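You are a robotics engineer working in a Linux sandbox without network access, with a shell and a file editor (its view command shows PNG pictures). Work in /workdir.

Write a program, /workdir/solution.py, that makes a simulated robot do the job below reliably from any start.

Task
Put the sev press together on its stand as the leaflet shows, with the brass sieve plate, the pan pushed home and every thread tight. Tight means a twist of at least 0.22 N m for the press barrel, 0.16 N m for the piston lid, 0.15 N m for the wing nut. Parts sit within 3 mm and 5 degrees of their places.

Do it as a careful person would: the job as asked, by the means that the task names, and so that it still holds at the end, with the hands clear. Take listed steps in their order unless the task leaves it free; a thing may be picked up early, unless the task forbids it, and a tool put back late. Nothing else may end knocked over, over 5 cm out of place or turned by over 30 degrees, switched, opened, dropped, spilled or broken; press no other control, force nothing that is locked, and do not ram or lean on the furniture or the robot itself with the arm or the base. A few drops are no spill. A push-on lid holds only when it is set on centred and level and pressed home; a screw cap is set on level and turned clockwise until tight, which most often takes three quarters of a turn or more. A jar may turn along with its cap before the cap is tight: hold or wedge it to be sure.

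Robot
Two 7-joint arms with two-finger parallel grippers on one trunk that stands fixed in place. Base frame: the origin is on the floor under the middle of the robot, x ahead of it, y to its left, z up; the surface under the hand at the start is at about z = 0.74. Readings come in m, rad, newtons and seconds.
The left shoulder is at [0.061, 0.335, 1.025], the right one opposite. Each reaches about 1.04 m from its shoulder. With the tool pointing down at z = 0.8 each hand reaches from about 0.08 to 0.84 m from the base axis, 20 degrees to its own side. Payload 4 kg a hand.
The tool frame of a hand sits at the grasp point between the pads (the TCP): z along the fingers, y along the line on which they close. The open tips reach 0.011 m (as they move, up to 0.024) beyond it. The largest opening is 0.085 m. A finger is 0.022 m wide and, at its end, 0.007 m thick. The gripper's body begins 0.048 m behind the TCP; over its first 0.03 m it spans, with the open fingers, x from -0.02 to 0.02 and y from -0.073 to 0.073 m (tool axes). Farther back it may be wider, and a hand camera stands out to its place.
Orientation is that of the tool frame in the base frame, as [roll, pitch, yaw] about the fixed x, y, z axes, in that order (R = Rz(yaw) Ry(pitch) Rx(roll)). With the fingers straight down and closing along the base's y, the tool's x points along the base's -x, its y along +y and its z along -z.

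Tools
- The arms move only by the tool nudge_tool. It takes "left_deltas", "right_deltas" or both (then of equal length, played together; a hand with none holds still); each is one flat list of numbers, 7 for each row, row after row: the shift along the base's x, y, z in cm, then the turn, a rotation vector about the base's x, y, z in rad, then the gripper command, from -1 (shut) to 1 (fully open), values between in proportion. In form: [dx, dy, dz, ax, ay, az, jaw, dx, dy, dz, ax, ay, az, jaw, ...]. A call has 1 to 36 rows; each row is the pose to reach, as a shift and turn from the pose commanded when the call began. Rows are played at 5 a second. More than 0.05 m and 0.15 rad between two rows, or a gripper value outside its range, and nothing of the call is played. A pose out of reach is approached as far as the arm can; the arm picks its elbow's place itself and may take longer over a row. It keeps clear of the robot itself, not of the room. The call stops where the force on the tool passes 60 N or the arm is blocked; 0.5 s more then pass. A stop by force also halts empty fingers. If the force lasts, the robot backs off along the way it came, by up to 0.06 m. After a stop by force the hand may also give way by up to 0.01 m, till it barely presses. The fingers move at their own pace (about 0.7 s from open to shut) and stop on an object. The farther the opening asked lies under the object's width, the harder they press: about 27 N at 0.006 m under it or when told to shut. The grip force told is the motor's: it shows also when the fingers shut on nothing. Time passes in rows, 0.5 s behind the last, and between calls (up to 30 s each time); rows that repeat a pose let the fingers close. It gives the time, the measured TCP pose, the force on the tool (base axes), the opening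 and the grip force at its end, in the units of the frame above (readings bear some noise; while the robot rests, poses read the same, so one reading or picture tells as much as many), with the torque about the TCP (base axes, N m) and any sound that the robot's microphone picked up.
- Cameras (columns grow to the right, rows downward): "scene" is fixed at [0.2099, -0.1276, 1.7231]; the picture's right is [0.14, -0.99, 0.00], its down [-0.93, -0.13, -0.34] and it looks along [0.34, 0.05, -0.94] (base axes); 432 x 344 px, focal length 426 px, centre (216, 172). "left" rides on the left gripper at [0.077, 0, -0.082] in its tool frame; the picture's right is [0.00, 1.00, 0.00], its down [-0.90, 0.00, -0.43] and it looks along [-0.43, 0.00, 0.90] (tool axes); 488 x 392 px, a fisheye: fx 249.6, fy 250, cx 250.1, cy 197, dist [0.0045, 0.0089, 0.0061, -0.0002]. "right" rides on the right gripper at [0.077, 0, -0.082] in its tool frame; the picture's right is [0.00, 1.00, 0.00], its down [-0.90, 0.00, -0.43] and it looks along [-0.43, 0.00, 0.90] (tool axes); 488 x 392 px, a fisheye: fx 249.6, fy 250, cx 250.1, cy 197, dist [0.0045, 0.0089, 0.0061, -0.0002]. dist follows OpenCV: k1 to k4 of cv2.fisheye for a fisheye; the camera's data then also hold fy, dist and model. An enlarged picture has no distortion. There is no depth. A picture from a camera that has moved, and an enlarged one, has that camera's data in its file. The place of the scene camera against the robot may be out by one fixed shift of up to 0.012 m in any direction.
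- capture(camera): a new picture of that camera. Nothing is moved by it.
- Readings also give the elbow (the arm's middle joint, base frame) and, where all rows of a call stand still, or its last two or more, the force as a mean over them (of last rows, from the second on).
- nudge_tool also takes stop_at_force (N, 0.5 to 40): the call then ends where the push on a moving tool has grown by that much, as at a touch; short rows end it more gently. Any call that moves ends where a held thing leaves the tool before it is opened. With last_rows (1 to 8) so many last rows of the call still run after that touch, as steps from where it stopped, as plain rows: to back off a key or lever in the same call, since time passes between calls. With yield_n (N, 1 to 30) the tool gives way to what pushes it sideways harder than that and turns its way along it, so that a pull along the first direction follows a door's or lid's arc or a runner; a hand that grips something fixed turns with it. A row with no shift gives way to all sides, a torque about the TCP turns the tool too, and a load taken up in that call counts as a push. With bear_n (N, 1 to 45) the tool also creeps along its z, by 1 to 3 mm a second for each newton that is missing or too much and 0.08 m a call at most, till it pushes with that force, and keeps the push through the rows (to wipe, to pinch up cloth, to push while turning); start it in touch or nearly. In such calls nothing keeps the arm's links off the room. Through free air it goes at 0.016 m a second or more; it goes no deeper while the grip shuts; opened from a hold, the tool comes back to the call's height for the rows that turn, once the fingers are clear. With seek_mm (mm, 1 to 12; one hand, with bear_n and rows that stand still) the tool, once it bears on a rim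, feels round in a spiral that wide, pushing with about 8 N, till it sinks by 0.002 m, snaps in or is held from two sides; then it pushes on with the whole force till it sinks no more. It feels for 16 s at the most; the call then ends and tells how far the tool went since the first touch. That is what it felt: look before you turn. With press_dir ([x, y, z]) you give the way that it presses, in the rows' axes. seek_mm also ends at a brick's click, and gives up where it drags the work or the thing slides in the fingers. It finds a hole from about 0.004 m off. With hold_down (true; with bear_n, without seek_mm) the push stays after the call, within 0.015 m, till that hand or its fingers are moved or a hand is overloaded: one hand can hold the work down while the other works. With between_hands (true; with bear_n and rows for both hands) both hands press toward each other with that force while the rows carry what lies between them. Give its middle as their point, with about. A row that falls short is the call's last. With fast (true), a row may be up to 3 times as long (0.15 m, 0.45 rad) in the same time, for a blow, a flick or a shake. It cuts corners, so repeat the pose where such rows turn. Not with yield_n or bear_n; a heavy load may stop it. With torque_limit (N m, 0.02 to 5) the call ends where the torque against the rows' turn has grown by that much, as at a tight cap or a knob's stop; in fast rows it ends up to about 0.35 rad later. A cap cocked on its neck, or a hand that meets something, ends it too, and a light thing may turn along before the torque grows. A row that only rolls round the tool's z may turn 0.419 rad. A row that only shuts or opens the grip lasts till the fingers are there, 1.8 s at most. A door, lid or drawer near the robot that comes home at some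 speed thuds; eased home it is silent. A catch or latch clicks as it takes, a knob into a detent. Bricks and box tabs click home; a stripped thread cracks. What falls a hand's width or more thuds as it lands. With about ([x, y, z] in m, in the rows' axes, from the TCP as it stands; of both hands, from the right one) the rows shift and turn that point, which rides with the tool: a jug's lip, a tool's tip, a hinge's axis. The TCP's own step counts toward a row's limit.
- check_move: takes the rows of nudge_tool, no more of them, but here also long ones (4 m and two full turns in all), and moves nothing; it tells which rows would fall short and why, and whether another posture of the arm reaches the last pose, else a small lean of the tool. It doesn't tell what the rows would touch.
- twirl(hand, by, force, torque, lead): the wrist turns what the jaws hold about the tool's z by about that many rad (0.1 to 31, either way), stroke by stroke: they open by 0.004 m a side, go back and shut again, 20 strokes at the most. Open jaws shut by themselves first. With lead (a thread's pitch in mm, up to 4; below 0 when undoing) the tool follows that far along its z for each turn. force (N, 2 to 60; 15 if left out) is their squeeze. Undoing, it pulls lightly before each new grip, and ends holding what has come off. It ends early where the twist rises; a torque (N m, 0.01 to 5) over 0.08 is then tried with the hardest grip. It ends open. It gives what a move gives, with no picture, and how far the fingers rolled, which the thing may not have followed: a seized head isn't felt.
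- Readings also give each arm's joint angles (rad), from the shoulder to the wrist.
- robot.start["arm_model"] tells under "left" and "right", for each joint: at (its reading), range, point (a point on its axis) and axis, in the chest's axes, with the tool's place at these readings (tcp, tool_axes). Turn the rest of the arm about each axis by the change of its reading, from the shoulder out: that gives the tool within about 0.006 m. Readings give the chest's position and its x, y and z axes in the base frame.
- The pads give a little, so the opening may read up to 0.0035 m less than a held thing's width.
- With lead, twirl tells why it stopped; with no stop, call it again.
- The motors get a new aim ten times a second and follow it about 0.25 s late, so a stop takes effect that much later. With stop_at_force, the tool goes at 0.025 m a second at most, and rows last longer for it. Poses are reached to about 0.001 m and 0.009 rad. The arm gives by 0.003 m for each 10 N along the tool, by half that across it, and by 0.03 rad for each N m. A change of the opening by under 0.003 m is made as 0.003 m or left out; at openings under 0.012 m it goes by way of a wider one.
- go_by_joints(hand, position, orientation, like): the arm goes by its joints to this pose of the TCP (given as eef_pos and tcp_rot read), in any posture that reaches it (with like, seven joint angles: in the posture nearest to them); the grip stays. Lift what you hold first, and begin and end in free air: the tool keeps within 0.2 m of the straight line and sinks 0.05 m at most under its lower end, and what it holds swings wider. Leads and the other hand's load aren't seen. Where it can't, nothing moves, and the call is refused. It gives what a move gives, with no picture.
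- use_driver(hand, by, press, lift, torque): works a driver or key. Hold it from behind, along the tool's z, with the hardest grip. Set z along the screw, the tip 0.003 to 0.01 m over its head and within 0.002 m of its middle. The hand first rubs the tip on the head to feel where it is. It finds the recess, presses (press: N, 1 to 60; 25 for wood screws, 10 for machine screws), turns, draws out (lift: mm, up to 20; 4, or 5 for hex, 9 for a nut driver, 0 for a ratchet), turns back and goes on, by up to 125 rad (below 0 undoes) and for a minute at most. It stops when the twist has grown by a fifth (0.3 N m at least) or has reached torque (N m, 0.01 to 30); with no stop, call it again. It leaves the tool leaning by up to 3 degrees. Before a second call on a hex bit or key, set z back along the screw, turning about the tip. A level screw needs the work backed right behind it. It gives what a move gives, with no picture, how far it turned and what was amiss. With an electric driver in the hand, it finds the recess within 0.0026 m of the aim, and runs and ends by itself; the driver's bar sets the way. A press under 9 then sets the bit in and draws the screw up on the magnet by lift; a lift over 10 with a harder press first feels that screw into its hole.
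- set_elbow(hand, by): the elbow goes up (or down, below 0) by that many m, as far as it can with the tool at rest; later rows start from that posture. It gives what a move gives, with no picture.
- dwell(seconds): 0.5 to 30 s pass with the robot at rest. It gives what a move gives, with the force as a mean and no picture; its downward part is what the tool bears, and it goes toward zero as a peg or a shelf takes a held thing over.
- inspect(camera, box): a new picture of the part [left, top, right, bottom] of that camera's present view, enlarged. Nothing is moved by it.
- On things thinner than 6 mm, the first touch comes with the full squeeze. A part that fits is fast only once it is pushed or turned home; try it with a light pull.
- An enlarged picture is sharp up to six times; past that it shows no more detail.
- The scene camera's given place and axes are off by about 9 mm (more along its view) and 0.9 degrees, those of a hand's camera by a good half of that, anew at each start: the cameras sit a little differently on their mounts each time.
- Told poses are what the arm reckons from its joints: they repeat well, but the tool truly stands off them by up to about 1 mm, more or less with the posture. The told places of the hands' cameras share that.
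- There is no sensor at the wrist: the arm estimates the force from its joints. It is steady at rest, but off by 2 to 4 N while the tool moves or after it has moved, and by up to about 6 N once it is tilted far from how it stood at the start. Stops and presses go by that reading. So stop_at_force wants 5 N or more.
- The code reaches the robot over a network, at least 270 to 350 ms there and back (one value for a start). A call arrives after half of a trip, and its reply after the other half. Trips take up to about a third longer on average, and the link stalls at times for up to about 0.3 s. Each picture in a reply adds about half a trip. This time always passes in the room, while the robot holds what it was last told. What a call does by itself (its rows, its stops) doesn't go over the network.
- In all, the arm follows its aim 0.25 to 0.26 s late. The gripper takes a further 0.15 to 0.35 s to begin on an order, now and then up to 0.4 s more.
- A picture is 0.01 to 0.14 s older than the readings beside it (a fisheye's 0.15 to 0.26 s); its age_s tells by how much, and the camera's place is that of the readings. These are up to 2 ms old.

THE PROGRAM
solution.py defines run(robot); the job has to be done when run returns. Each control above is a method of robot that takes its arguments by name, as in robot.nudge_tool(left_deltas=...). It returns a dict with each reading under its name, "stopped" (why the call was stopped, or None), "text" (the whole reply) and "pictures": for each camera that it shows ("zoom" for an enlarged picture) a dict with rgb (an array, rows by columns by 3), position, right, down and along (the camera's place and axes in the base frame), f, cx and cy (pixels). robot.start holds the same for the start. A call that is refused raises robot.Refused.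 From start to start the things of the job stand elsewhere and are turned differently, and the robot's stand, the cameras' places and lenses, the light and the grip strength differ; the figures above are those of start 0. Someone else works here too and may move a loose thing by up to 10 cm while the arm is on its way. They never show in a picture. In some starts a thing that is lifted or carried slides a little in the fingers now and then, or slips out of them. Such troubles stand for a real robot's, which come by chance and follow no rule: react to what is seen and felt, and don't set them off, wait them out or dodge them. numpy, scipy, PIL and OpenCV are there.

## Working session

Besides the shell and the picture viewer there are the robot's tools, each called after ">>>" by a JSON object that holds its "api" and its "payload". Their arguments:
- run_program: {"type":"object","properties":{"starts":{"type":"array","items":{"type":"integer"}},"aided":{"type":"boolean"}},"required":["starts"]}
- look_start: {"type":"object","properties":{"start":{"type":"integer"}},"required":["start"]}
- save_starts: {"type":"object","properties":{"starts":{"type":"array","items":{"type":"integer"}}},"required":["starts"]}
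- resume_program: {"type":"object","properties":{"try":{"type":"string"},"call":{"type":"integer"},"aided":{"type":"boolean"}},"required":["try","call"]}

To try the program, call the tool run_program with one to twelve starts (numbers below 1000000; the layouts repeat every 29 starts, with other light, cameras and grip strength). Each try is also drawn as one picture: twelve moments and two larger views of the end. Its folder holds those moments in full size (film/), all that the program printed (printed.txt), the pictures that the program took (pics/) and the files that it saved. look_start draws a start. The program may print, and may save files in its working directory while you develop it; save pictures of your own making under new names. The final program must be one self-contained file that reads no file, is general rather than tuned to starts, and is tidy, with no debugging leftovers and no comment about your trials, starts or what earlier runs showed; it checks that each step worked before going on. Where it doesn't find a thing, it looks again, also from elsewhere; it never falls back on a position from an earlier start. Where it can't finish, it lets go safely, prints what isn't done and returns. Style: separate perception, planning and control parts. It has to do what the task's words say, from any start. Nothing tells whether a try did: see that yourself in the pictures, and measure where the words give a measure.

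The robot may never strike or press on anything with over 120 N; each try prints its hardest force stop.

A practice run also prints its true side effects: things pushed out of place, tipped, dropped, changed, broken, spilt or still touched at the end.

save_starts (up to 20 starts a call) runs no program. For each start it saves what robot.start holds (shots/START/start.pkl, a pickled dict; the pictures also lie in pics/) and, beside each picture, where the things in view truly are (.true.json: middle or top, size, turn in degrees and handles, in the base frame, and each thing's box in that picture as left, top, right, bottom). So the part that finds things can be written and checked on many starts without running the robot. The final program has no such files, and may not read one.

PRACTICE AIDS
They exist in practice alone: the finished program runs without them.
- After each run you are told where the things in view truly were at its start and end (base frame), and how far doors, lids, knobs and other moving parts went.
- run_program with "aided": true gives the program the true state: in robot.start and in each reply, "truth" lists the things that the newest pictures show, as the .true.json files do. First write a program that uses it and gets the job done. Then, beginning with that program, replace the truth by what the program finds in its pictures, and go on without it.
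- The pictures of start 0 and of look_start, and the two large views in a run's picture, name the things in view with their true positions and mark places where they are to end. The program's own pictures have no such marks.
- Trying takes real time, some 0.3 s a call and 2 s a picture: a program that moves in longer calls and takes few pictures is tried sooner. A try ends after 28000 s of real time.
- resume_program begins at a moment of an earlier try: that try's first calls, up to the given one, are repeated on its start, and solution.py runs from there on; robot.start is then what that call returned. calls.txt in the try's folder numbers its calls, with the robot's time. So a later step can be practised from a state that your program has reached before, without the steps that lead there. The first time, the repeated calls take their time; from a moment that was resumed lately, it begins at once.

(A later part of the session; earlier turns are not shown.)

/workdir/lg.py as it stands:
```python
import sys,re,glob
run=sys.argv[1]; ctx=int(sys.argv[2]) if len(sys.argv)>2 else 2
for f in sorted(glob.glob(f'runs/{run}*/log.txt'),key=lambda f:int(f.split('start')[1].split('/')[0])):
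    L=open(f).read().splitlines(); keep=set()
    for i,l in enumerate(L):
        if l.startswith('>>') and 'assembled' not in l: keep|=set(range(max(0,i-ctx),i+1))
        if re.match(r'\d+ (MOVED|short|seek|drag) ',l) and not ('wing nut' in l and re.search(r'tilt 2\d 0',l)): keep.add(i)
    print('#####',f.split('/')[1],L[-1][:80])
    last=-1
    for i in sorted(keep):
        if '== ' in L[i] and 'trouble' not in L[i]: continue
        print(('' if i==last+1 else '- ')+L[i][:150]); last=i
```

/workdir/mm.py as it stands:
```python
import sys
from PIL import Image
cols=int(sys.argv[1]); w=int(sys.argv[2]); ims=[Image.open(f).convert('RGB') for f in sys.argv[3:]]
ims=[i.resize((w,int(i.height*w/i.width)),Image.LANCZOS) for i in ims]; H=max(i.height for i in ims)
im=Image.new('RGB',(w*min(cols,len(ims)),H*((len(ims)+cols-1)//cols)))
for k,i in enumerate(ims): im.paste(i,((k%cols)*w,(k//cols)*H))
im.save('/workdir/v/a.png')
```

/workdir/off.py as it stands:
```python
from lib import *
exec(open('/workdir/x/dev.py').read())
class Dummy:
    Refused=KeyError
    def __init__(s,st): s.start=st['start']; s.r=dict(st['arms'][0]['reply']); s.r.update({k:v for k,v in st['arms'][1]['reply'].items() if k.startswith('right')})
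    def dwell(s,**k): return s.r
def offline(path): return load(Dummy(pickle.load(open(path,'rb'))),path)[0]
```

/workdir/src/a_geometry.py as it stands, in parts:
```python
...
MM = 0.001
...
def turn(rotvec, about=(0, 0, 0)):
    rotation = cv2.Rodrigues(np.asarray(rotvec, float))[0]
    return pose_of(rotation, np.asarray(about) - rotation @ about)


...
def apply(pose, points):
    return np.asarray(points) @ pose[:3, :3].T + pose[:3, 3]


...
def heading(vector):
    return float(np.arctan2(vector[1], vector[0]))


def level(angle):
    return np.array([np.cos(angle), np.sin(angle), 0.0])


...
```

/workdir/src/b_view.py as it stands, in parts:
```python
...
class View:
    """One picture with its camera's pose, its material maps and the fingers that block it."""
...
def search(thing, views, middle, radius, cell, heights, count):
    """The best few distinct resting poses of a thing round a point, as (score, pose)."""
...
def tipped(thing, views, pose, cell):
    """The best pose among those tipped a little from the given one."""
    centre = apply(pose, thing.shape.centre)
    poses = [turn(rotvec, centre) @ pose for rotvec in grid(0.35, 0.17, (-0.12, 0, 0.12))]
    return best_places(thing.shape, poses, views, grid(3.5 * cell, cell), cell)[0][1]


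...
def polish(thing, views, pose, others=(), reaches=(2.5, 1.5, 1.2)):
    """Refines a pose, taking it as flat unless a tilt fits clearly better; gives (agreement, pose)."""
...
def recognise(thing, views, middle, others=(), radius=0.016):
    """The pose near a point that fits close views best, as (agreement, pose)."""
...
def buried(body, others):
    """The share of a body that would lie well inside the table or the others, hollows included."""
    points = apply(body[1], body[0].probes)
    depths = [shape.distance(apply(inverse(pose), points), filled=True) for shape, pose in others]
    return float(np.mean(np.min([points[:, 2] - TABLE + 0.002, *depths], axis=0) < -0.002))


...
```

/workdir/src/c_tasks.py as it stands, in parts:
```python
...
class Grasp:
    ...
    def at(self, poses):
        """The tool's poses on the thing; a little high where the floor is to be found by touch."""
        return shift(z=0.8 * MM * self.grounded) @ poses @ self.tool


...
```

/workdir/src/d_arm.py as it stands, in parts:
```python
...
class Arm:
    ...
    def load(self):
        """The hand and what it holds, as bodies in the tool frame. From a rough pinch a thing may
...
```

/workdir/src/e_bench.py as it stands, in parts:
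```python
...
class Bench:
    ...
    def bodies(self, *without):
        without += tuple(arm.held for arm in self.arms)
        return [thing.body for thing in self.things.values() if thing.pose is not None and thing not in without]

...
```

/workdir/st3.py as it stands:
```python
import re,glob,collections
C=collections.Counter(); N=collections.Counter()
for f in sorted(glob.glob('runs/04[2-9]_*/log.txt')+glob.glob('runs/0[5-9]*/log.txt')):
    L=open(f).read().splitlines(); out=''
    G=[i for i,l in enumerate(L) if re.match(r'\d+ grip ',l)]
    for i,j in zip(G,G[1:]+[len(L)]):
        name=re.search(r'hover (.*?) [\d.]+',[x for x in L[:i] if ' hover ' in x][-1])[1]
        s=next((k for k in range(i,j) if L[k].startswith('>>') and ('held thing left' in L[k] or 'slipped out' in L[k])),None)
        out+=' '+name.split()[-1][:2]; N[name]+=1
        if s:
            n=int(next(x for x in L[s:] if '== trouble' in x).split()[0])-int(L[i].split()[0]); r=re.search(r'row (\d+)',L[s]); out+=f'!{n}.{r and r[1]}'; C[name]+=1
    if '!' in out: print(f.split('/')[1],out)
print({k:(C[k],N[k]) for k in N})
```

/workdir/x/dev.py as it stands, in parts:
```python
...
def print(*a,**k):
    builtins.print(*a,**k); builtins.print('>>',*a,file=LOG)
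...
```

```bash
cd /workdir; python lg.py 052_start63 4 | cut -c1-140; python lg.py 052_start66 3| cut -c1-140; python lg.py 052_start61 3| cut -c1-140; python lg.py 052_start86 3| cut -c1-140
```

```text
##### 052_start63 734 == end cpu 270 rss 360 clock 2019.3
- 124 MOVED catch pan [10. -3.  0.] yaw -103.00 -102.00 tilt 0 0
- 178 MOVED brass sieve plate [ -1.   0. -20.] yaw -120.00 -122.00 tilt 1 0
- 199 MOVED piston lid [-19. -25.   0.] yaw -43.00 -127.00 tilt 90 90
- 200 MOVED piston lid [-5. -6.  0.] yaw -127.00 -127.00 tilt 90 90
- 251 examine barrel 0.40 at[613 -51 845] tilt0 yaw-97 err[ 0 -1  1] T0,94 d[-0.2  0.   0.3] 0.1deg
251 misfit barrel [-0.  -0.1  0.3] 0.12
- 253 examine lid 0.16 at[ 716 -311  762] tilt115 yaw124 err[ 19  28 -17] T90,-127 d[ -5.   -3.7 -17.6] 73.4deg
>> Looking for the lid.
- 310 plan lid 0 left c0.4 lean 0>0 w59 o81
312 MOVED piston lid [10. 86.  0.] yaw 131.00 139.00 tilt 0 0
318 hover lid 9.5mm at[ 405 -160  780] tilt0 yaw31 err[-10 -86   0] T0,139 d[-0.1  0.   0. ] 0.0deg
320 examine lid 80.3mm at[ 400 -145  771] tilt90 yaw-26 err[-15 -71  -9] T0,139 d[-5.9 15.5 -8.7] 90.0deg
>> Looking for the lid.
- 415 plan wing nut 1 right c1.8 lean 1>64 w35 o57
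421 hover wing nut 1.34 at[ 569 -313  757] tilt90 yaw-107 err[ 0 -1  0] T90,73 d[ 0.4  0.1 -0.1] 0.1deg
425 floor [ 0.  -0.1  1.8]
426 grip 35.3mm 35.4mm [0.3 0.1 2.7]
>> Trouble: the right arm was stopped: stopped in row 9 (right hand): the held thing left the tool; the commanded pose is now the measured o
428 == trouble cpu 229 rss 360 clock 1295.6
435 examine stand 0.55 at[586 -46 776] tilt0 yaw168 err[ 0 -1 -1] T0,-102 d[ 0.2 -0.5 -1.1] 0.4deg
441 lean 0.23 0.0mm
444 examine wing nut 58.1mm at[ 530 -181  758] tilt90 yaw-2 err[94 31 11] T90,176 d[ 13.3 -12.6   1.3] 62.4deg
>> Looking for the wing nut.
- 501 base lid 1.21 0.25 at[613 -52 904] tilt0 yaw-63 err[ 0 -1  0] T0,118 d[-0.9  0.2  0.1] 0.0deg
503 descend -1.0mm [-0.4  0.7  1. ] stopped in row 15 (right hand): the force on the tool changed by as much as was asked; the
- 509 examine wing nut 0.36 at[613 -52 950] tilt0 yaw117 err[ 0 -1  0] T0,117 d[0.9 0.1 1.4] 0.2deg
>> Trouble: the wing nut does not sit on its seat.
509 == trouble cpu 253 rss 360 clock 1485.1
516 examine stand 0.53 at[586 -46 776] tilt0 yaw167 err[ 0 -1 -1] T0,-102 d[-0.3 -0.4 -0.6] 0.3deg
522 lean 0.20 0.0mm
526 examine wing nut 0.37 at[613 -51 950] tilt0 yaw117 err[0 0 0] T0,117 d[0.9 0.3 2. ] 0.7deg
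>> Looking for the wing nut.
>> Trouble: the wing nut was not found.
##### 052_start66 597 == end cpu 253 rss 365 clock 1780.6
- 133 MOVED catch pan [9. 2. 0.] yaw -76.00 -76.00 tilt 0 0
- 193 MOVED brass sieve plate [  0.  -1. -22.] yaw -102.00 -102.00 tilt 0 0
- 210 MOVED piston lid [-27.  -1.   0.] yaw 95.00 -178.00 tilt 90 90
- 211 MOVED piston lid [-9.  0.  0.] yaw -178.00 -178.00 tilt 90 90
- 287 misfit barrel [ 0.3 -0.   0.3] 0.17
- 289 examine lid 0.18 at[ 677 -319  784] tilt90 yaw139 err[24  4  5] T90,-178 d[-12.8   2.9   4.1] 43.6deg
>> Looking for the lid.
- 322 set down [-0.2 -0.3  0.3]
328 MOVED piston lid [-51.  61.   0.] yaw -159.00 -161.00 tilt 0 0
329 examine lid 51.7mm at[427  10 757] tilt90 yaw-121 err[ 33 -50 -23] T0,-161 d[-18.3  10.8 -23.1] 90.0deg
>> Looking for the lid.
##### 052_start61 555 == end cpu 225 rss 348 clock 1731.9
- 133 MOVED catch pan [ 2. 10.  0.] yaw -13.00 -13.00 tilt 0 0
- 189 MOVED brass sieve plate [ -1.   0. -20.] yaw -93.00 -92.00 tilt 1 0
- 208 MOVED piston lid [ -9. -34.   0.] yaw -108.00 -106.00 tilt 90 90
- 261 misfit barrel [-1.1  0.2 -0.7] 0.09
- 263 examine lid 0.16 at[ 717 -194  801] tilt57 yaw-147 err[ 2 18 22] T90,-106 d[ -7.8 -17.1  21.6] 55.2deg
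>> Looking for the lid.
##### 052_start86 612 == end cpu 249 rss 394 clock 1784.2
- 95 MOVED press stand [-16.   2.   0.] yaw -90.00 -89.00 tilt 0 0
95 drag [-20.   0.   0.] [-16.4   2.3  -0.2] [ 8.2 -0.1 -1.2]
- 124 MOVED press stand [15.  2.  0.] yaw -89.00 -95.00 tilt 0 0
125 seek pan caught 4 [-1.5  8.9 -0.8] [ 2.48 -1.13  0.  ]
130 in hand pan 0.99 at[559  92 842] tilt0 yaw-179 err[ 1  0 -1] T1,-89 d[ 0.   0.2 -0.2] 0.1deg
130 base stand 0.16 0.72 at[635  92 777] tilt0 yaw-179 err[-15  -2   0] T0,-95 d[0.  0.1 0. ] 0.1deg
>> Trouble: the stand is not where it was.
- 175 MOVED catch pan [11. -2.  0.] yaw -95.00 -95.00 tilt 0 0
- 229 MOVED brass sieve plate [ -1.   0. -19.] yaw -107.00 -106.00 tilt 0 0
- 411 examine wing nut 0.65 at[ 592 -170  758] tilt90 yaw-91 err[ 0 -1  1] T90,-91 d[ 1.1 -0.6  1.9] 0.3deg
411 plan wing nut
415 examine wing nut 0.64 at[ 593 -169  757] tilt90 yaw-91 err[1 0 0] T90,-91 d[ 0.1  0.6 -0.7] 0.1deg
>> Putting the wing nut aside.
```

```bash
cd /workdir && grep -n "crank was not found" -B16 -A14 runs/052_start50/log.txt | cut -d- -f2- | cut -c1-130; python st3.py | tail -4
```

```text
>> Trouble: the right arm was stopped: stopped in row 13 (right hand): the held thing left the tool; the commanded pose is now the
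448 == trouble cpu 227 rss 349 clock 1372.9
455 examine stand 0.47 at[668 -90 776] tilt0 yaw-89 err[-1  0 -1] T0,1 d[ 0.3 -0.1 -0.8] 0.1deg
461 lean 0.28 0.0mm
464 examine crank 0.17 at[ 654 -201  761] tilt128 yaw-164 err[ 55 165   6] T91,20 d[19.7 20.  -9. ] 134.2deg
>> Looking for the crank.
476 examine crank 0.20 at[ 600 -358  763] tilt12 yaw18 err[1 8 8] T91,20
478 examine crank 0.19 at[ 588 -331  760] tilt90 yaw90 err[-11  35   5] T91,20
480 examine crank 0.20 at[ 657 -361  761] tilt90 yaw180 err[58  5  6] T91,20
482 examine crank 0.11 at[ 653 -401  747] tilt90 yaw-136 err[ 54 -35  -8] T91,20
484 examine crank 0.12 at[ 597 -406  762] tilt90 yaw-34 err[ -2 -40   7] T91,20
496 examine crank 0.23 at[ 601 -371  756] tilt71 yaw31 err[ 2 -5  1] T91,20
498 examine crank 0.18 at[ 652 -390  772] tilt25 yaw5 err[ 53 -24  17] T91,20
500 examine crank 0.12 at[ 637 -416  754] tilt106 yaw-101 err[ 38 -50  -1] T91,20
502 examine crank 0.23 at[ 686 -394  766] tilt73 yaw179 err[ 87 -28  11] T91,20
504 examine crank 0.19 at[ 594 -229  768] tilt64 yaw-99 err[ -5 137  13] T91,20
156:>> Trouble: the crank was not found.
504 == trouble cpu 257 rss 349 clock 1499.1
511 examine stand 0.44 at[668 -90 776] tilt0 yaw-89 err[-1  0 -1] T0,1 d[-0.2 -0.1 -0.8] 0.1deg
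516 lean 0.29 0.0mm
518 examine crank 0.11 at[684 -37 941] tilt0 yaw57 err[ 85 329 186] T91,20 d[ 1.3 -0.3  0.4] 1.6deg
>> Looking for the crank.
533 examine crank 0.20 at[ 601 -373  761] tilt90 yaw21 err[ 2 -7  6] T91,20
535 examine crank 0.19 at[ 594 -355  760] tilt0 yaw9 err[-5 11  5] T91,20
537 examine crank 0.12 at[ 597 -406  769] tilt90 yaw149 err[ -2 -40  14] T91,20
542 examine crank 0.17 at[ 657 -344  759] tilt90 yaw-160 err[58 22  4] T91,20
545 examine crank 0.13 at[ 636 -400  771] tilt31 yaw107 err[ 37 -34  16] T91,20
561 examine crank 0.33 at[ 598 -368  759] tilt90 yaw22 err[-1 -2  4] T91,20
564 examine crank 0.23 at[ 586 -337  756] tilt81 yaw25 err[-13  29   1] T91,20
566 examine crank 0.19 at[ 658 -344  758] tilt90 yaw-160 err[59 22  3] T91,20
568 examine crank 0.16 at[ 644 -409  775] tilt33 yaw12 err[ 45 -43  20] T91,20
051_start34  cu cu!2.14 cu cu!2.4 cu!2.4 cu!1.6 cu!1.6
052_start50  ba pa cu pl ba ba li li!2.4 li!1.6 li cr!2.13 cr cr!2.12 cr cr!2.18 cr!1.6 cr!2.20 cr!6.2 cr!3.15 cr nu nu nu
052_start63  pa cu pl ba ba li li li cr nu!2.9 nu nu
{'pan': (5, 49), 'cup': (7, 47), 'sieve plate': (2, 40), 'barrel': (2, 96), 'lid': (8, 99), 'crank': (15, 70), 'wing nut': (11, 107)}
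```

```bash
cd /workdir && python mm.py 4 330 runs/052_start50/v476_examine*.jpg runs/052_start50/v496_examine*.jpg runs/052_start50/v533_examine*.jpg runs/052_start50/v561_examine*.jpg; cat > st4.py <<'E'
import re,glob,collections,numpy as np
M={'stand':.4,'pan':.41,'cup':.48,'sieve plate':.57,'slot plate':.6,'barrel':.39,'crank':.39,'lid':.37,'wing nut':.47}
D=collections.defaultdict(list)
for f in sorted(glob.glob('runs/04[2-9]_*/log.txt')+glob.glob('runs/0[5-9]*/log.txt')):
    for l in open(f):
        m=re.match(r'\d+ examine (.*?) ([\d.]+)(mm)? at\[(.*?)\].*?err\[(.*?)\]',l)
        if m:
            s=float(m[2])/(1000 if m[3] else 1)/M[m[1]]; at=[int(v) for v in m[4].split()]; e=np.linalg.norm([int(v) for v in m[5].split()])
            D[m[1],at[2]>800,e<4.5].append(round(s,2))
for k in sorted(D):
    v=sorted(D[k],reverse=not k[2]); print(k,len(v),v[:9])
E
python st4.py
```

```text
('barrel', False, np.False_) 15 [0.56, 0.56, 0.56, 0.54, 0.49, 0.46, 0.44, 0.31, 0.31]
('barrel', False, np.True_) 140 [0.85, 0.87, 0.9, 0.92, 0.92, 0.95, 0.95, 0.97, 0.97]
('barrel', True, np.False_) 9 [0.59, 0.56, 0.56, 0.54, 0.44, 0.41, 0.41, 0.38, 0.31]
('barrel', True, np.True_) 74 [0.9, 0.92, 0.95, 0.95, 0.95, 0.97, 0.97, 0.97, 0.97]
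('crank', False, np.False_) 40 [0.85, 0.67, 0.62, 0.62, 0.59, 0.59, 0.59, 0.56, 0.56]
('crank', False, np.True_) 115 [0.9, 0.9, 0.95, 1.0, 1.03, 1.03, 1.03, 1.03, 1.05]
('crank', True, np.False_) 1 [0.28]
('crank', True, np.True_) 74 [1.05, 1.08, 1.13, 1.15, 1.18, 1.21, 1.21, 1.21, 1.21]
('cup', False, np.False_) 10 [0.58, 0.56, 0.5, 0.44, 0.42, 0.4, 0.33, 0.29, 0.15]
('cup', False, np.True_) 87 [0.94, 0.94, 1.02, 1.02, 1.06, 1.1, 1.13, 1.13, 1.15]
('cup', True, np.False_) 2 [0.58, 0.18]
('cup', True, np.True_) 38 [1.04, 1.06, 1.08, 1.08, 1.1, 1.13, 1.13, 1.15, 1.15]
('lid', False, np.False_) 48 [0.76, 0.65, 0.62, 0.59, 0.57, 0.57, 0.57, 0.54, 0.54]
('lid', False, np.True_) 142 [0.97, 0.97, 1.0, 1.0, 1.0, 1.0, 1.03, 1.03, 1.03]
('lid', True, np.False_) 1 [0.43]
('lid', True, np.True_) 77 [0.92, 0.95, 0.95, 0.95, 0.97, 0.97, 0.97, 0.97, 1.0]
('pan', False, np.False_) 3 [1.02, 0.44, 0.32]
('pan', False, np.True_) 225 [0.83, 0.83, 0.83, 0.85, 0.85, 0.88, 0.9, 0.9, 0.93]
('sieve plate', False, np.False_) 9 [0.35, 0.35, 0.35, 0.18, 0.16, 0.09, 0.07, 0.06, 0.05]
('sieve plate', False, np.True_) 106 [0.93, 1.0, 1.05, 1.05, 1.05, 1.05, 1.05, 1.07, 1.09]
('slot plate', False, np.True_) 40 [1.1, 1.12, 1.12, 1.13, 1.13, 1.15, 1.15, 1.15, 1.15]
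('stand', False, np.False_) 4 [0.65, 0.27, 0.22, 0.22]
('stand', False, np.True_) 232 [1.05, 1.05, 1.05, 1.07, 1.07, 1.07, 1.07, 1.07, 1.07]
('wing nut', False, np.False_) 46 [0.53, 0.53, 0.51, 0.51, 0.49, 0.43, 0.34, 0.3, 0.3]
('wing nut', False, np.True_) 193 [0.77, 0.83, 0.87, 0.91, 0.91, 0.94, 0.94, 0.94, 0.94]
('wing nut', True, np.True_) 115 [0.57, 0.77, 0.79, 0.81, 0.83, 0.83, 0.85, 0.85, 0.85]
```

View /workdir/v/a.png

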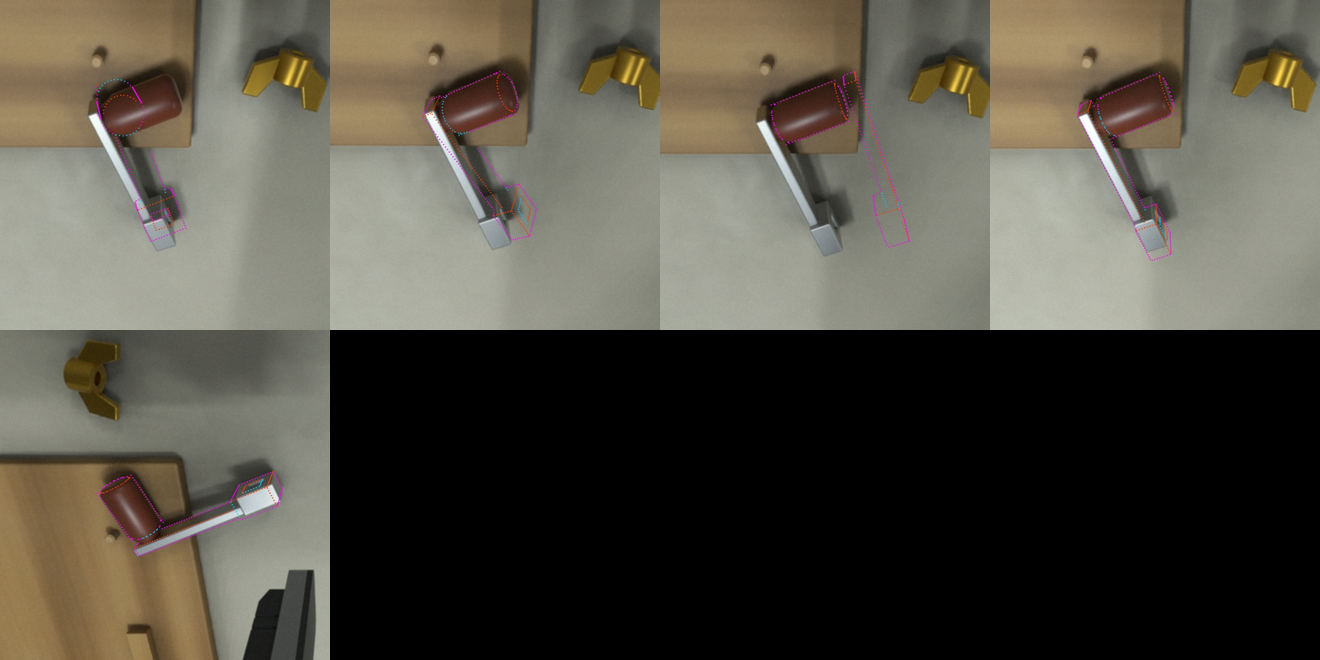

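```bash
cd /workdir && ls runs/052_start50/pics | sed -n '1,3p;200,204p'; grep -E "^(47[3-6]|49[4-6]|53[1-3]|55[7-9]|56[01]) " runs/052_start50/calls.txt; cat runs/052_start50/pics/$(ls runs/052_start50/pics | grep zoom.json | sed -n 50p) | head -c 600; echo; sed -n 1,300p src/b_view.py | grep -v '^$' | sed -n '1,262p'
```

```text
000_left.json
000_left.png
000_right.json
229_zoom.png
236_zoom.json
236_zoom.png
239_zoom.json
239_zoom.png
473 1426.5 s capture
474 1433.5 s nudge_tool
475 1436.1 s nudge_tool
476 1436.5 s inspect
494 1480.7 s nudge_tool
495 1483.4 s nudge_tool
496 1483.7 s inspect
531 1561.2 s nudge_tool
532 1564.6 s nudge_tool
533 1565.0 s inspect
557 1624.7 s nudge_tool
558 1625.1 s inspect
559 1631.3 s nudge_tool
560 1632.6 s set_elbow
561 1633.0 s inspect
{"position": [0.8007, -0.1554, 0.9757], "right": [-0.0011, -1.0, 0.0043], "down": [-0.9008, 0.0029, 0.4341], "along": [-0.4341, -0.0035, -0.9008], "f": 241.1, "cx": 408.0, "cy": 250.7, "age_s": 0.209}
# ======================================================================================
# Perception
# ======================================================================================
LOOSE = (0.01, 0.01, 0.01, 0.3, 0.3, 0.3)
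FLAT = (0.01, 0.01, 0.01, 0.003, 0.003, 0.2)
RESTING = (0.01, 0.01, 0.001, 0.01, 0.01, 0.2)
STILL = (0.001, 0.001, 0.0003, 0.003, 0.003, 0.01)
class Camera:
    """What has been learnt about one camera: its offset on its mount, how its told place differs
    from what the tool's readings give, and its colour cast."""
    def __init__(self):
        self.offset = np.eye(4)
        self.drift = np.zeros(3)
        self.count = 0
        self.gains = np.ones(3, np.float32)
    def compare(self, picture, tool):
        self.count += 1
        self.drift += (apply(tool, MOUNT[:3, 3]) - picture["position"] - self.drift) / self.count
    def balance(self, rgb):
        """Takes the pale table top, which fills most of the picture, as grey."""
        pixels = cv2.blur(rgb, (5, 5))[::3, ::3].reshape(-1, 3).astype(np.float32) + 1
        pixels = pixels[pixels.min(axis=1) > np.percentile(pixels.min(axis=1), 60)]
        tint = np.median(pixels / pixels.mean(axis=1, keepdims=True), axis=0)
        self.gains = (1 / tint).astype(np.float32)
def ramp(values, low, high):
    return np.clip((values - low) / (high - low), 0, 1)
class View:
    """One picture with its camera's pose, its material maps and the fingers that block it."""
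    def __init__(self, picture, camera, opening=None):
        axes = np.column_stack([picture[name] for name in ("right", "down", "along")])
        self.told = pose_of(Rotation.from_matrix(axes).as_matrix(), picture["position"])
        self.camera = camera
        self.blockers = [] if opening is None else [(finger_shape(opening), self.tool)]
        self.focal = np.array([picture["f"], picture.get("fy", picture["f"])])
        self.middle = np.array([picture["cx"], picture["cy"]]) - 0.5
        self.lens = picture["dist"] if picture.get("model") == "fisheye" else None
        self.raw = picture["rgb"]
        self.size = np.array(self.raw.shape[1::-1])
    @property
    def rgb(self):
        return self.raw.astype(np.float32) / 255 * self.camera.gains
    @property
    def pose(self):
        return shift(*self.camera.drift) @ self.told @ self.camera.offset
    @property
    def tool(self):
        """The tool's pose when the picture was taken; it is steadier than the readings."""
        return shift(*self.camera.drift) @ self.told @ inverse(MOUNT)
    @property
    def eye(self):
        return self.pose[:3, 3]
    def project(self, points):
        local = apply(inverse(self.pose), points)
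        if self.lens is None:
            return local[..., :2] / np.maximum(local[..., 2:], 1e-3) * self.focal + self.middle
        spread = np.linalg.norm(local[..., :2], axis=-1, keepdims=True)
        angle = np.arctan2(spread, local[..., 2:])
        bent = angle * (1 + sum(k * angle ** (2 * n + 2) for n, k in enumerate(self.lens)))
        return unit(local[..., :2]) * bent * self.focal + self.middle
    def inside(self, pixels, margin=3):
        within = np.all((pixels >= margin) & (pixels <= self.size - 1 - margin), axis=-1)
        if self.lens is not None:
            within &= np.linalg.norm(pixels - self.size / 2, axis=-1) < 0.54 * self.size[0]
        return within
    def sees(self, points, others=()):
        """Which points lie in the picture and are not hidden by the hand or by other bodies."""
        visible = self.inside(self.project(points))
        for shape, pose in self.blockers + list(others):
            back = inverse(pose)
            eye = apply(back, self.eye)
            rays = apply(back, points[visible]) - eye
            depth = np.linalg.norm(rays, axis=1)
            visible[visible] = shape.entry(eye, rays / depth[:, None]) > depth - 1.5 * MM
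        return visible
    def pixels_per_metre(self, point):
        return self.focal[0] / np.linalg.norm(point - self.eye)
    def share(self, material):
        """How much each pixel's colour looks like the material, from 0 to 1."""
        red, green, blue = cv2.split(cv2.GaussianBlur(self.rgb, (0, 0), 0.8) + 0.02)
        yellow = (green - blue) / (green + blue)
        warm = (red - green) / (red + green)
        if material == BRASS:
            matt = ramp(yellow, 0.26, 0.38) * ramp(warm, 0.42, 0.34)
            shine = ramp(yellow, 0.05, 0.10) * ramp(warm, 0.055, 0.03) * ramp(green, 0.7, 0.85)
            return np.maximum(matt, shine) * ramp(warm, -0.08, -0.04)
        if material == GREEN:
            return ramp(-warm, 0.06, 0.13) * ramp(yellow, -0.03, 0.02)
        if material == RED:
            return ramp(warm - yellow, 0.06, 0.13) * ramp(warm, 0.1, 0.16)
        if material == WOOD:
            return ramp(yellow, 0.05, 0.10) * ramp(yellow, 0.38, 0.26) * ramp(warm, 0.03, 0.08)
        if material == BLACK:
            return ramp(red + green + blue, 0.9, 0.6) * ramp(np.hypot(yellow, warm), 0.25, 0.15)
        return ramp(np.hypot(yellow, warm), 0.12, 0.07)
    @functools.lru_cache(maxsize=10)
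    def slopes(self, blur):
        """Brightness and colour gradients at a blur, relative to the local brightness."""
        mix = np.array([[0.3, 0.55, 0.15], [1.2, -1.2, 0], [0.5, 0.7, -1.2]], np.float32)
        image = cv2.GaussianBlur(self.rgb @ mix.T, (0, 0), blur)
        light = cv2.GaussianBlur(image[..., 0], (0, 0), 2 * blur)[..., None] + 0.1
        gain = 2.5 * math.hypot(blur, 1.0) / 8 / light
        return [cv2.Sobel(image, -1, *order) * gain for order in ((1, 0), (0, 1))]
    @functools.lru_cache(maxsize=8)
    def ridges(self, blur):
        """Edge strength from 0 to 1 for each of six directions across the edge."""
        gx, gy = self.slopes(blur)
        response = np.array([edge_response(gx, gy, *level(angle)[:2].astype(np.float32))
                             for angle in np.arange(6) * np.pi / 6])
        return response / (response + 0.15)
def blur_step(blur):
    """The nearest of a few blurs, so that the gradients can be used again."""
    return float(2 ** (np.round(2 * np.log2(max(blur, 1.0))) / 2))
def edge_response(gx, gy, nx, ny):
    """How much stronger the gradient is along the direction n than across it."""
    return np.sqrt(np.maximum(((gx * nx + gy * ny) ** 2 - (gy * nx - gx * ny) ** 2).sum(axis=-1), 0))
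def sample(image, pixels):
    pixels = pixels.astype(np.float32)
    return cv2.remap(image, pixels[..., 0], pixels[..., 1], cv2.INTER_LINEAR,
                     borderMode=cv2.BORDER_REPLICATE)
@dataclass
class Matches:
    """Picture edges found beside a shape's edges: how far across each lies and how well it suits."""
    view: View
    edges: Edges
    local: np.ndarray
    across: np.ndarray
    offsets: np.ndarray
    strength: np.ndarray
    def residuals(self, pose, width):
        """Per sample: the remaining gap to the picture's edge, and the weight of that gap."""
        moved = apply(inverse(self.view.pose) @ pose, self.edges.points) - self.local
        gaps = self.offsets - np.sum(moved * self.across, axis=1, keepdims=True)
        likely = self.strength * np.exp(-0.5 * (gaps / width) ** 2)
        total = likely.sum(axis=1)
        weight = total / (total + 0.15) * np.where(self.edges.contour, 1.0, 0.35)
        return (likely * gaps).sum(axis=1) / np.maximum(total, 1e-9), weight
    def jacobian(self, pose, pivot):
        """How the gaps close as the shape shifts and turns about a pivot (base axes)."""
        across = self.across @ self.view.pose[:3, :3].T
        return np.hstack([across, np.cross(apply(pose, self.edges.points) - pivot, across)])
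def colour_step(material, inner, outer):
    """How well the colours on both sides of an outline suit a thing of this material."""
    if material in (STEEL, PAPER):
        return 0.15 + inner * (0.85 - 0.3 * outer)
    return 0.2 + 0.8 * np.maximum(inner - outer, 0)
def match_edges(view, shape, pose, reach, others=(), every=1):
    """Searches the picture across each visible edge of the shape, up to reach on either side."""
    edges = shape.seen_from(apply(inverse(pose), view.eye), every)
    edges = edges.take(view.sees(apply(pose, edges.points), others))
    if len(edges.points) < 4:
        return None
    points, across = apply(pose, edges.points), edges.across @ pose[:3, :3].T
    scale = view.pixels_per_metre(points.mean(axis=0))
    blur = max(1.0, reach * scale / 9)
    count = max(4, int(reach * scale / (0.7 * blur)))
    steps = np.linspace(-1, 1, 2 * count + 1) * max(reach, 3 / scale)
    pixels = view.project(points[:, None] + steps[:, None] * across[:, None])
    along = view.project(points + MM * unit(np.cross(across, points - view.eye))) - pixels[:, count]
    tx, ty = unit(along).T[:, :, None, None]
    gx, gy = (sample(slope, pixels) for slope in view.slopes(blur_step(blur)))
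    response = edge_response(gx, gy, -ty, tx)
    strength = response / (response + 0.15) * (response > 0.04) * view.inside(pixels)
    for material in np.unique(edges.material):
        rows = edges.material == material
        share = np.pad(sample(view.share(material), pixels[rows]), ((0, 0), (3, 3)), mode="edge")
        inner, outer = share[:, :-6], share[:, 6:]
        strength[rows] *= np.where(edges.outline[rows, None], colour_step(material, inner, outer), 0.5)
    left, middle, right = response[:, :-2], response[:, 1:-1], response[:, 2:]
    peaks = strength[:, 1:-1] * ((middle > left) & (middle >= right))
    between = 0.5 * (left - right) / np.minimum(left - 2 * middle + right, -1e-6)
    offsets = steps[1:-1] + np.clip(between, -0.5, 0.5) * (steps[1] - steps[0])
    best = np.argsort(-peaks, axis=1)[:, :4]
    back = inverse(view.pose)
    return Matches(view, edges, apply(back, points), across @ back[:3, :3].T,
                   np.take_along_axis(offsets, best, 1), np.take_along_axis(peaks, best, 1))
def stepped(pose, step, pivot):
    return shift(*step[:3]) @ turn(step[3:], pivot) @ pose
def refine(shape, pose, views, reaches, others=(), spread=LOOSE, axes=np.eye(3), cameras=(), anchors=()):
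    """Fits a pose to the edges in the views, searching up to each reach (mm) in turn.
    spread tells how far the pose may be off along and about the axes. The given cameras' offsets
    are fitted too; anchors are (view, shape, pose) of bodies whose places are known.
    """
    size = 6 + 6 * len(cameras)
    frame = np.kron(np.eye(2), axes)
    prior = np.diag(np.tile([0.01] * 3 + [0.015] * 3, size // 6) ** -2.0)
    prior[:6, :6] = frame @ np.diag(np.asarray(spread, float) ** -2) @ frame.T
    moved = np.zeros(size)
    for reach in np.array(reaches) * MM:
        every = 1 + int(reach / shape.step / 2)
        found = [(match_edges(view, shape, pose, reach, others, every), None) for view in views]
        found += [(match_edges(view, body, place, reach), place) for view, body, place in anchors]
        for width in (reach / 2, reach / 3, reach / 4):
            pivot = apply(pose, shape.centre)
            normal, pull = prior.copy(), -prior @ moved
            for matches, place in found:
                if matches is None:
                    continue
                gaps, weights = matches.residuals(pose if place is None else place, width)
                weights *= 60 / max(len(gaps), 60) / (width ** 2 + (0.3 * MM) ** 2)
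                rows = np.zeros((len(gaps), size))
                if place is None:
                    rows[:, :6] = matches.jacobian(pose, pivot)
                if matches.view.camera in cameras:
                    first = 6 + 6 * cameras.index(matches.view.camera)
                    rows[:, first:first + 6] = -np.hstack([matches.across, np.cross(matches.local, matches.across)])
                normal += rows.T @ (rows * weights[:, None])
                pull += rows.T @ (gaps * weights)
            step = np.linalg.solve(normal, pull)
            moved += step
            pose = stepped(pose, step[:6], pivot)
            for camera, part in zip(cameras, step[6:].reshape(-1, 6)):
                camera.offset = camera.offset @ stepped(np.eye(4), part, np.zeros(3))
    return pose
def agreement(shape, pose, views, others=(), width=0.7 * MM):
    """How much of the shape's visible outline the views bear out, from 0 to 1."""
    scores = []
    for view in views:
        matches = match_edges(view, shape, pose, 2 * width, others)
        if matches is not None and matches.edges.outline.sum() >= 6:
            best = (matches.strength * np.exp(-0.5 * (matches.offsets / width) ** 2)).max(axis=1)
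            weights = np.where(matches.edges.outline, 1.0, 0.15)
            scores.append(np.average(best, weights=weights))
    return float(np.prod(scores) ** (1 / len(scores))) if scores else 0.0
@functools.lru_cache(maxsize=None)
def outline_from(shape, direction):
    edges = shape.seen_from(shape.centre + max(0.27, 2 * shape.radius) * unit(direction))
    chosen = np.flatnonzero(edges.outline)
    return edges.take(chosen[np.linspace(0, len(chosen) - 1, 64).astype(int)])
def scan(view, shape, poses, offsets, cell):
    """Scores the outline at each pose, shifted by each offset; also gives the share in sight."""
    eyes = [apply(inverse(pose), view.eye) - shape.centre for pose in poses]
    outlines = [outline_from(shape, tuple(np.round(6 * unit(eye)))) for eye in eyes]
    points = np.vstack([apply(pose, edges.points) for pose, edges in zip(poses, outlines)])
    across = np.vstack([edges.across @ pose[:3, :3].T for pose, edges in zip(poses, outlines)])
    materials = np.concatenate([edges.material for edges in outlines])
    visible = view.sees(points)
    blur = blur_step(0.6 * cell * view.pixels_per_metre(apply(poses[0], shape.centre)))
    scores = np.zeros((len(points), len(offsets)), np.float32)
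    for material in np.unique(materials[visible]):
        rows = visible & (materials == material)
        pixels = view.project(points[rows])
        rates = np.stack([view.project(points[rows] + MM * axis) - pixels for axis in (X, Y, Z)], axis=1) / MM
        outward = (view.project(points[rows] + cell * across[rows]) - pixels).astype(np.float32)
        places = (pixels[:, None] + offsets @ rates).astype(np.float32)
        ridges = view.ridges(blur)
        sector = np.round(np.arctan2(outward[:, 1], outward[:, 0]) * 6 / np.pi).astype(int) % 6
        column, row = np.moveaxis(np.clip(np.round(places), 0, view.size - 1).astype(int), -1, 0)
        inner, outer = (sample(view.share(material), places + side * outward[:, None]) for side in (-1, 1))
        scores[rows] = ridges[sector[:, None], row, column] * colour_step(material, inner, outer)
    return scores.reshape(len(poses), -1, len(offsets)).mean(axis=1), visible.reshape(len(poses), -1).mean(axis=1)
```

```bash
cd /workdir && cat >> off.py <<'E'
import json
def oldview(job,d,n,kind='zoom'):
    p=json.load(open(f'{d}/pics/{n:03d}_{kind}.json')); p['rgb']=cv2.imread(f'{d}/pics/{n:03d}_{kind}.png')[...,::-1].copy()
    return lambda arm,opening=.07: View(p,job.arms[arm].camera,opening)
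E
cat > t25.py <<'E'
from off import *
d='runs/052_start50'; job=offline(d+'/448.pkl'); th=job.things['crank']; others=job.bodies(th)
print(job.active.side)
V={n:oldview(job,d,n)(1) for n in (476,496,533,558,561)}
true=np.array([.599,-.366,.755])
def show(tag,s,p): print(tag,round(s,2),((apply(p,th.shape.centre)-true)*1e3).round(),'up',p[2,:3].round(2),'yaw',np.degrees(heading(p[:,0])).round(),'buried',round(buried((th.shape,p),others),2))
for ns in ([476],[533],[558,561]):
    vs=[V[n] for n in ns]; cell=float(np.clip(th.shape.radius/20,.0015,.005)); reaches=(3*cell/MM,2*cell/MM,2.5,1.5,1.2)
    print(ns,cell)
    for s,p in search(th,vs,true+.003,.016,cell,np.linspace(0,.02,5),6):
        show(' seed',s,p); show('   ->',*polish(th,vs,p,others,reaches)); q=tipped(th,vs,p,cell); show('   tip',0,q); show('   ->',*polish(th,vs,q,others,reaches))
        if s<.2: break
E
python t25.py | awk '/^\[/{n=0} n++<13'
```

```text
rightTraceback (most recent call last):
  File "/workdir/t25.py", line 4, in <module>
    V={n:oldview(job,d,n)(1) for n in (476,496,533,558,561)}
         ~~~~~~~^^^^^^^^^
  File "/workdir/off.py", line 10, in oldview
    p=json.load(open(f'{d}/pics/{n:03d}_{kind}.json')); p['rgb']=cv2.imread(f'{d}/pics/{n:03d}_{kind}.png')[...,::-1].copy()
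                ~~~~^^^^^^^^^^^^^^^^^^^^^^^^^^^^^^^^^
FileNotFoundError: [Errno 2] No such file or directory: 'runs/052_start50/pics/496_zoom.json'
```

```bash
cd /workdir && ls runs/052_start50/pics | grep png | sed 's/.png//' | awk -F_ '$1>460 && $1<570' | tr '\n' ' '; ls runs/052_start50/pics | wc -l
```

```text
474_zoom 476_zoom 478_zoom 480_zoom 482_zoom 484_zoom 487_zoom 493_right 495_zoom 503_zoom 507_zoom 509_zoom 513_zoom 516_zoom 518_right 520_right 523_left 525_left 528_zoom 531_zoom 533_zoom 535_zoom 537_zoom 539_right 541_right 544_left 546_left 549_zoom 551_zoom 553_zoom 555_zoom 557_zoom 560_zoom 564_zoom 568_zoom 642
```

```bash
cd /workdir && python - <<'E'
s=open('off.py').read(); s=s[:s.index('def oldview')]+'''import glob
def oldview(job,d,n):
    calls=[int(l.split()[0]) for l in open(d+'/calls.txt') if l.split()[-1] in('inspect','capture')]
    pics=sorted((f for f in glob.glob(d+'/pics/*.json') if '/000_' not in f),key=lambda f:int(f.split('/')[-1].split('_')[0]))
    if len(calls)!=len(pics): print('count',len(calls),len(pics))
    f=pics[calls.index(n)]; p=json.load(open(f)); p['rgb']=cv2.imread(f[:-4]+'png')[...,::-1].copy()
    return lambda arm,opening=.07: View(p,job.arms[arm].camera,opening)
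'''
open('off.py','w').write(s)
E
python t25.py | awk '/^\[/{n=0} n++<13'
```

```text
right
[476] 0.0022818988803187576
 seed 0.32 [-2.  1.  5.] up [0. 1. 0.] yaw 18.0 buried 0.0
   -> 0.39 [ -8.   0. -13.] up [ 0.  1. -0.] yaw 22.0 buried 0.44
   tip 0 [-4. -2.  0.] up [-0.25  0.93 -0.27] yaw 27.0 buried 0.23
   -> 0.28 [ -9.   1. -10.] up [-0.41  0.86 -0.31] yaw 29.0 buried 0.55
 seed 0.22 [1. 8. 9.] up [0. 0. 1.] yaw 9.0 buried 0.06
   -> 0.24 [ -7.  11. -15.] up [0. 0. 1.] yaw 10.0 buried 0.73
   tip 0 [-2.  8.  7.] up [0.04 0.17 0.99] yaw 16.0 buried 0.07
   -> 0.24 [-0.  5. 13.] up [0.02 0.26 0.97] yaw 19.0 buried 0.0
 seed 0.21 [  3. -11.   5.] up [ 0. -1.  0.] yaw 26.0 buried 0.0
   -> 0.2 [ 3. -7.  7.] up [ 0. -1.  0.] yaw 21.0 buried 0.0
   tip 0 [ 1. -8.  0.] up [-0.08 -0.99 -0.15] yaw 26.0 buried 0.19
   -> 0.15 [ 3. -8.  6.] up [ 0.04 -0.99 -0.16] yaw 23.0 buried 0.0
[533] 0.0022818988803187576
 seed 0.31 [-4.  1. -0.] up [0. 1. 0.] yaw 18.0 buried 0.13
   -> 0.39 [-10.   1. -16.] up [ 0.  1. -0.] yaw 22.0 buried 0.61
   tip 0 [-6.  1. -5.] up [-0.1   0.97 -0.22] yaw 25.0 buried 0.23
   -> 0.36 [-13.   1. -17.] up [-0.43  0.86 -0.27] yaw 29.0 buried 0.7
 seed 0.21 [-4. -2. -5.] up [ 0. -1.  0.] yaw 9.0 buried 0.21
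   -> 0.2 [ 1. -1. 12.] up [ 0. -1.  0.] yaw 8.0 buried 0.0
   tip 0 [ -2.   5. -10.] up [ 0.36 -0.89  0.3 ] yaw -2.0 buried 0.25
   -> 0.2 [ 0.  7. -6.] up [ 0.33 -0.87  0.38] yaw -1.0 buried 0.19
 seed 0.21 [3. 8. 4.] up [0. 0. 1.] yaw 18.0 buried 0.18
   -> 0.25 [ -4.  10. -10.] up [ 0. -0.  1.] yaw 14.0 buried 0.48
   tip 0 [-4.  3.  4.] up [-0.19  0.42  0.89] yaw 27.0 buried 0.17
   -> 0.2 [-2.  4.  8.] up [-0.22  0.38  0.9 ] yaw 26.0 buried 0.14
[558, 561] 0.0022818988803187576
 seed 0.36 [-2.  1.  5.] up [0. 1. 0.] yaw 18.0 buried 0.0
   -> 0.33 [-1. -2.  4.] up [ 0.  1. -0.] yaw 22.0 buried 0.0
   tip 0 [-2. -2.  7.] up [-0.04  0.93 -0.37] yaw 25.0 buried 0.04
   -> 0.32 [-1.  1.  0.] up [ 0.22  0.93 -0.29] yaw 19.0 buried 0.0
 seed 0.21 [ 3. -8.  5.] up [ 0. -1.  0.] yaw 26.0 buried 0.0
   -> 0.18 [ 1. -7.  4.] up [-0. -1.  0.] yaw 21.0 buried 0.0
   tip 0 [ 3. -8. -2.] up [ 0.23 -0.97  0.08] yaw 26.0 buried 0.03
   -> 0.15 [ 4. -7. -7.] up [ 0.34 -0.94 -0.05] yaw 23.0 buried 0.09
 seed 0.2 [ 5. -8. -0.] up [0. 1. 0.] yaw 44.0 buried 0.13
   -> 0.19 [ 4. -7.  3.] up [0. 1. 0.] yaw 38.0 buried 0.0
   tip 0 [ 3. -4.  2.] up [-0.02  0.97 -0.24] yaw 37.0 buried 0.09
   -> 0.24 [ 2. -5.  4.] up [ 0.01  0.96 -0.29] yaw 33.0 buried 0.05
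```

```bash
cd /workdir && cat > t25.py <<'E'
from off import *
d='runs/052_start50'; job=offline(d+'/448.pkl'); th=job.things['crank']; others=job.bodies(th)
V={n:oldview(job,d,n)(1) for n in (476,496,533,558,561)}
true=np.array([.599,-.366,.755])
def show(tag,s,p): print(tag,round(s,2),((apply(p,th.shape.centre)-true)*1e3).round(),'up',p[2,:3].round(2),'yaw',np.degrees(heading(p[:,0])).round(),'buried',round(buried((th.shape,p),others),2))
for ns in ([476],[533],[558,561],[476,561]):
    vs=[V[n] for n in ns]; cell=float(np.clip(th.shape.radius/20,.0015,.005)); reaches=(3*cell/MM,2*cell/MM,2.5,1.5,1.2)
    t0=time.time(); s,p=recognise(th,vs,true+.003,others); show(f'{ns} {time.time()-t0:.1f}s',s,p)
    c=apply(p,th.shape.centre)
    for a in range(6): show('   ',*polish(th,vs,turn(.17*level(a*np.pi/3),c)@p,others,(4,2.5,1.5,1.2)))
E
python t25.py
```

```text
[476] 2.2s 0.24 [-0.  5. 13.] up [0.02 0.26 0.97] yaw 19.0 buried 0.0
    0.24 [-2.  6.  8.] up [0.08 0.28 0.96] yaw 18.0 buried 0.03
    0.29 [-3.  7.  6.] up [-0.18  0.26  0.95] yaw 22.0 buried 0.18
    0.28 [-3.  7.  6.] up [-0.19  0.24  0.95] yaw 22.0 buried 0.18
    0.23 [-4.  6.  6.] up [-0.16  0.17  0.97] yaw 19.0 buried 0.19
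    0.23 [-1.  5. 14.] up [0.13 0.26 0.96] yaw 17.0 buried 0.0
    0.22 [-1.  5. 13.] up [0.18 0.27 0.95] yaw 16.0 buried 0.0
[533] 2.1s 0.24 [ 3. -5.  4.] up [0.15 0.92 0.35] yaw 31.0 buried 0.0
    0.26 [-0. -4. -5.] up [0.2  0.95 0.23] yaw 29.0 buried 0.18
    0.24 [ 3. -4.  3.] up [0.17 0.93 0.32] yaw 31.0 buried 0.0
    0.24 [ 3. -5.  4.] up [0.16 0.92 0.36] yaw 31.0 buried 0.0
    0.23 [ 3. -5.  4.] up [0.15 0.91 0.38] yaw 32.0 buried 0.0
    0.24 [ 4. -5.  3.] up [0.19 0.92 0.33] yaw 32.0 buried 0.01
    0.24 [ 3. -4.  1.] up [0.24 0.93 0.3 ] yaw 31.0 buried 0.03
[558, 561] 4.3s 0.33 [-1. -2.  4.] up [ 0.  1. -0.] yaw 22.0 buried 0.0
    0.33 [-1.  1. -0.] up [ 0.2   0.94 -0.27] yaw 20.0 buried 0.01
    0.32 [-1.  1. -1.] up [ 0.19  0.95 -0.25] yaw 20.0 buried 0.01
    0.37 [-1. -0. -0.] up [ 0.14  0.99 -0.05] yaw 20.0 buried 0.0
    0.37 [-1. -0. -0.] up [ 0.14  0.99 -0.04] yaw 20.0 buried 0.0
    0.37 [-1. -0. -0.] up [ 0.14  0.99 -0.04] yaw 20.0 buried 0.0
    0.37 [-1. -0. -0.] up [ 0.14  0.99 -0.05] yaw 20.0 buried 0.0
[476, 561] 4.4s 0.34 [-1. -2.  4.] up [ 0.  1. -0.] yaw 22.0 buried 0.0
    0.31 [-1.  1. -1.] up [ 0.2   0.93 -0.31] yaw 19.0 buried 0.03
    0.32 [-1. -0. -1.] up [ 0.16  0.98 -0.15] yaw 20.0 buried 0.01
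    0.38 [-1. -1. -0.] up [ 0.14  0.99 -0.05] yaw 20.0 buried 0.0
    0.38 [-1. -1. -0.] up [ 0.14  0.99 -0.05] yaw 20.0 buried 0.0
    0.38 [-1. -1. -0.] up [ 0.14  0.99 -0.05] yaw 20.0 buried 0.0
    0.38 [-1. -1. -0.] up [ 0.14  0.99 -0.05] yaw 20.0 buried 0.0
```

```bash
cd /workdir && grep -E "examine wing nut 0.2[67] at\[[ 0-9-]* 9[0-9][0-9]\]" runs/0[45]*/log.txt | cut -c1-150; grep -E "examine pan 0.42 " runs/0[45]*/log.txt | grep -vE "err\[ *-?[0-2] +-?[0-2] +-?[0-2]\]" | cut -c1-150;  grep -E "examine lid 0.28 " runs/0[45]*/log.txt | cut -c1-150; sed -n '/^9[0-9] drag/,/^130 base/p' runs/052_start86/log.txt | cut -c1-150; grep -h "pan caught" runs/04[2-9]*/log.txt runs/05*/log.txt
```

```text
runs/046_start23/log.txt:571 examine wing nut 0.27 at[580 -19 942] tilt0 yaw2 err[-1  0 -2] T0,2 d[-1.   0.3 -1. ] 6.4deg
runs/042_start9/log.txt:550 examine pan 0.42 at[ 673 -100  775] tilt11 yaw7 err[3 4 6] T0,-84 d[4.2 3.7 6. ] 178.8deg
runs/052_start66/log.txt:80 examine lid 0.28 at[ 692 -374  780] tilt90 yaw3 err[  3 -52   1] T90,95
95 drag [-20.   0.   0.] [-16.4   2.3  -0.2] [ 8.2 -0.1 -1.2]
102 examine stand 0.48 at[635  92 776] tilt0 yaw-179 err[ 0  0 -1] T0,-89 d[ 0.1 -0.5 -1. ] 1.0deg
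107 examine pan 0.50 at[718 367 771] tilt0 yaw176 err[0 1 0] T0,-94 d[-0.3  0.7  1.3] 0.0deg
107 plan pan 0 left c0.5 lean 0>0 w3 o25
112 neighbour sieve plate 1.22
112 neighbour slot plate 1.12
115 hover pan 0.92 at[718 366 771] tilt0 yaw176 err[0 0 0] T0,-94 d[ 0.1 -0.6 -0.2] 0.1deg
117 grip 4.1mm 3.4mm [-0.7  0.5  0.7]
120 in hand pan 1.16 at[560  91 843] tilt1 yaw-180 err[1 0 0] T0,-89 d[ 0.  -0.1 -0.2] 1.1deg
120 base stand 1.14 0.71 at[634  92 777] tilt0 yaw-179 err[-1  0  0] T0,-89 d[-1.1  0.3 -0.2] 0.3deg
124 MOVED press stand [15.  2.  0.] yaw -89.00 -95.00 tilt 0 0
125 seek pan caught 4 [-1.5  8.9 -0.8] [ 2.48 -1.13  0.  ]
130 in hand pan 0.99 at[559  92 842] tilt0 yaw-179 err[ 1  0 -1] T1,-89 d[ 0.   0.2 -0.2] 0.1deg
130 base stand 0.16 0.72 at[635  92 777] tilt0 yaw-179 err[-15  -2   0] T0,-95 d[0.  0.1 0. ] 0.1deg
149 seek pan caught 5 [ 0.6 -1.8 -2.3] [ 5.37 -1.88  8.3 ]
148 seek pan caught 2 [-1.4 -4.6 -1.6] [6.39 0.65 1.5 ]
125 seek pan caught 4 [-1.5  8.9 -0.8] [ 2.48 -1.13  0.  ]
```

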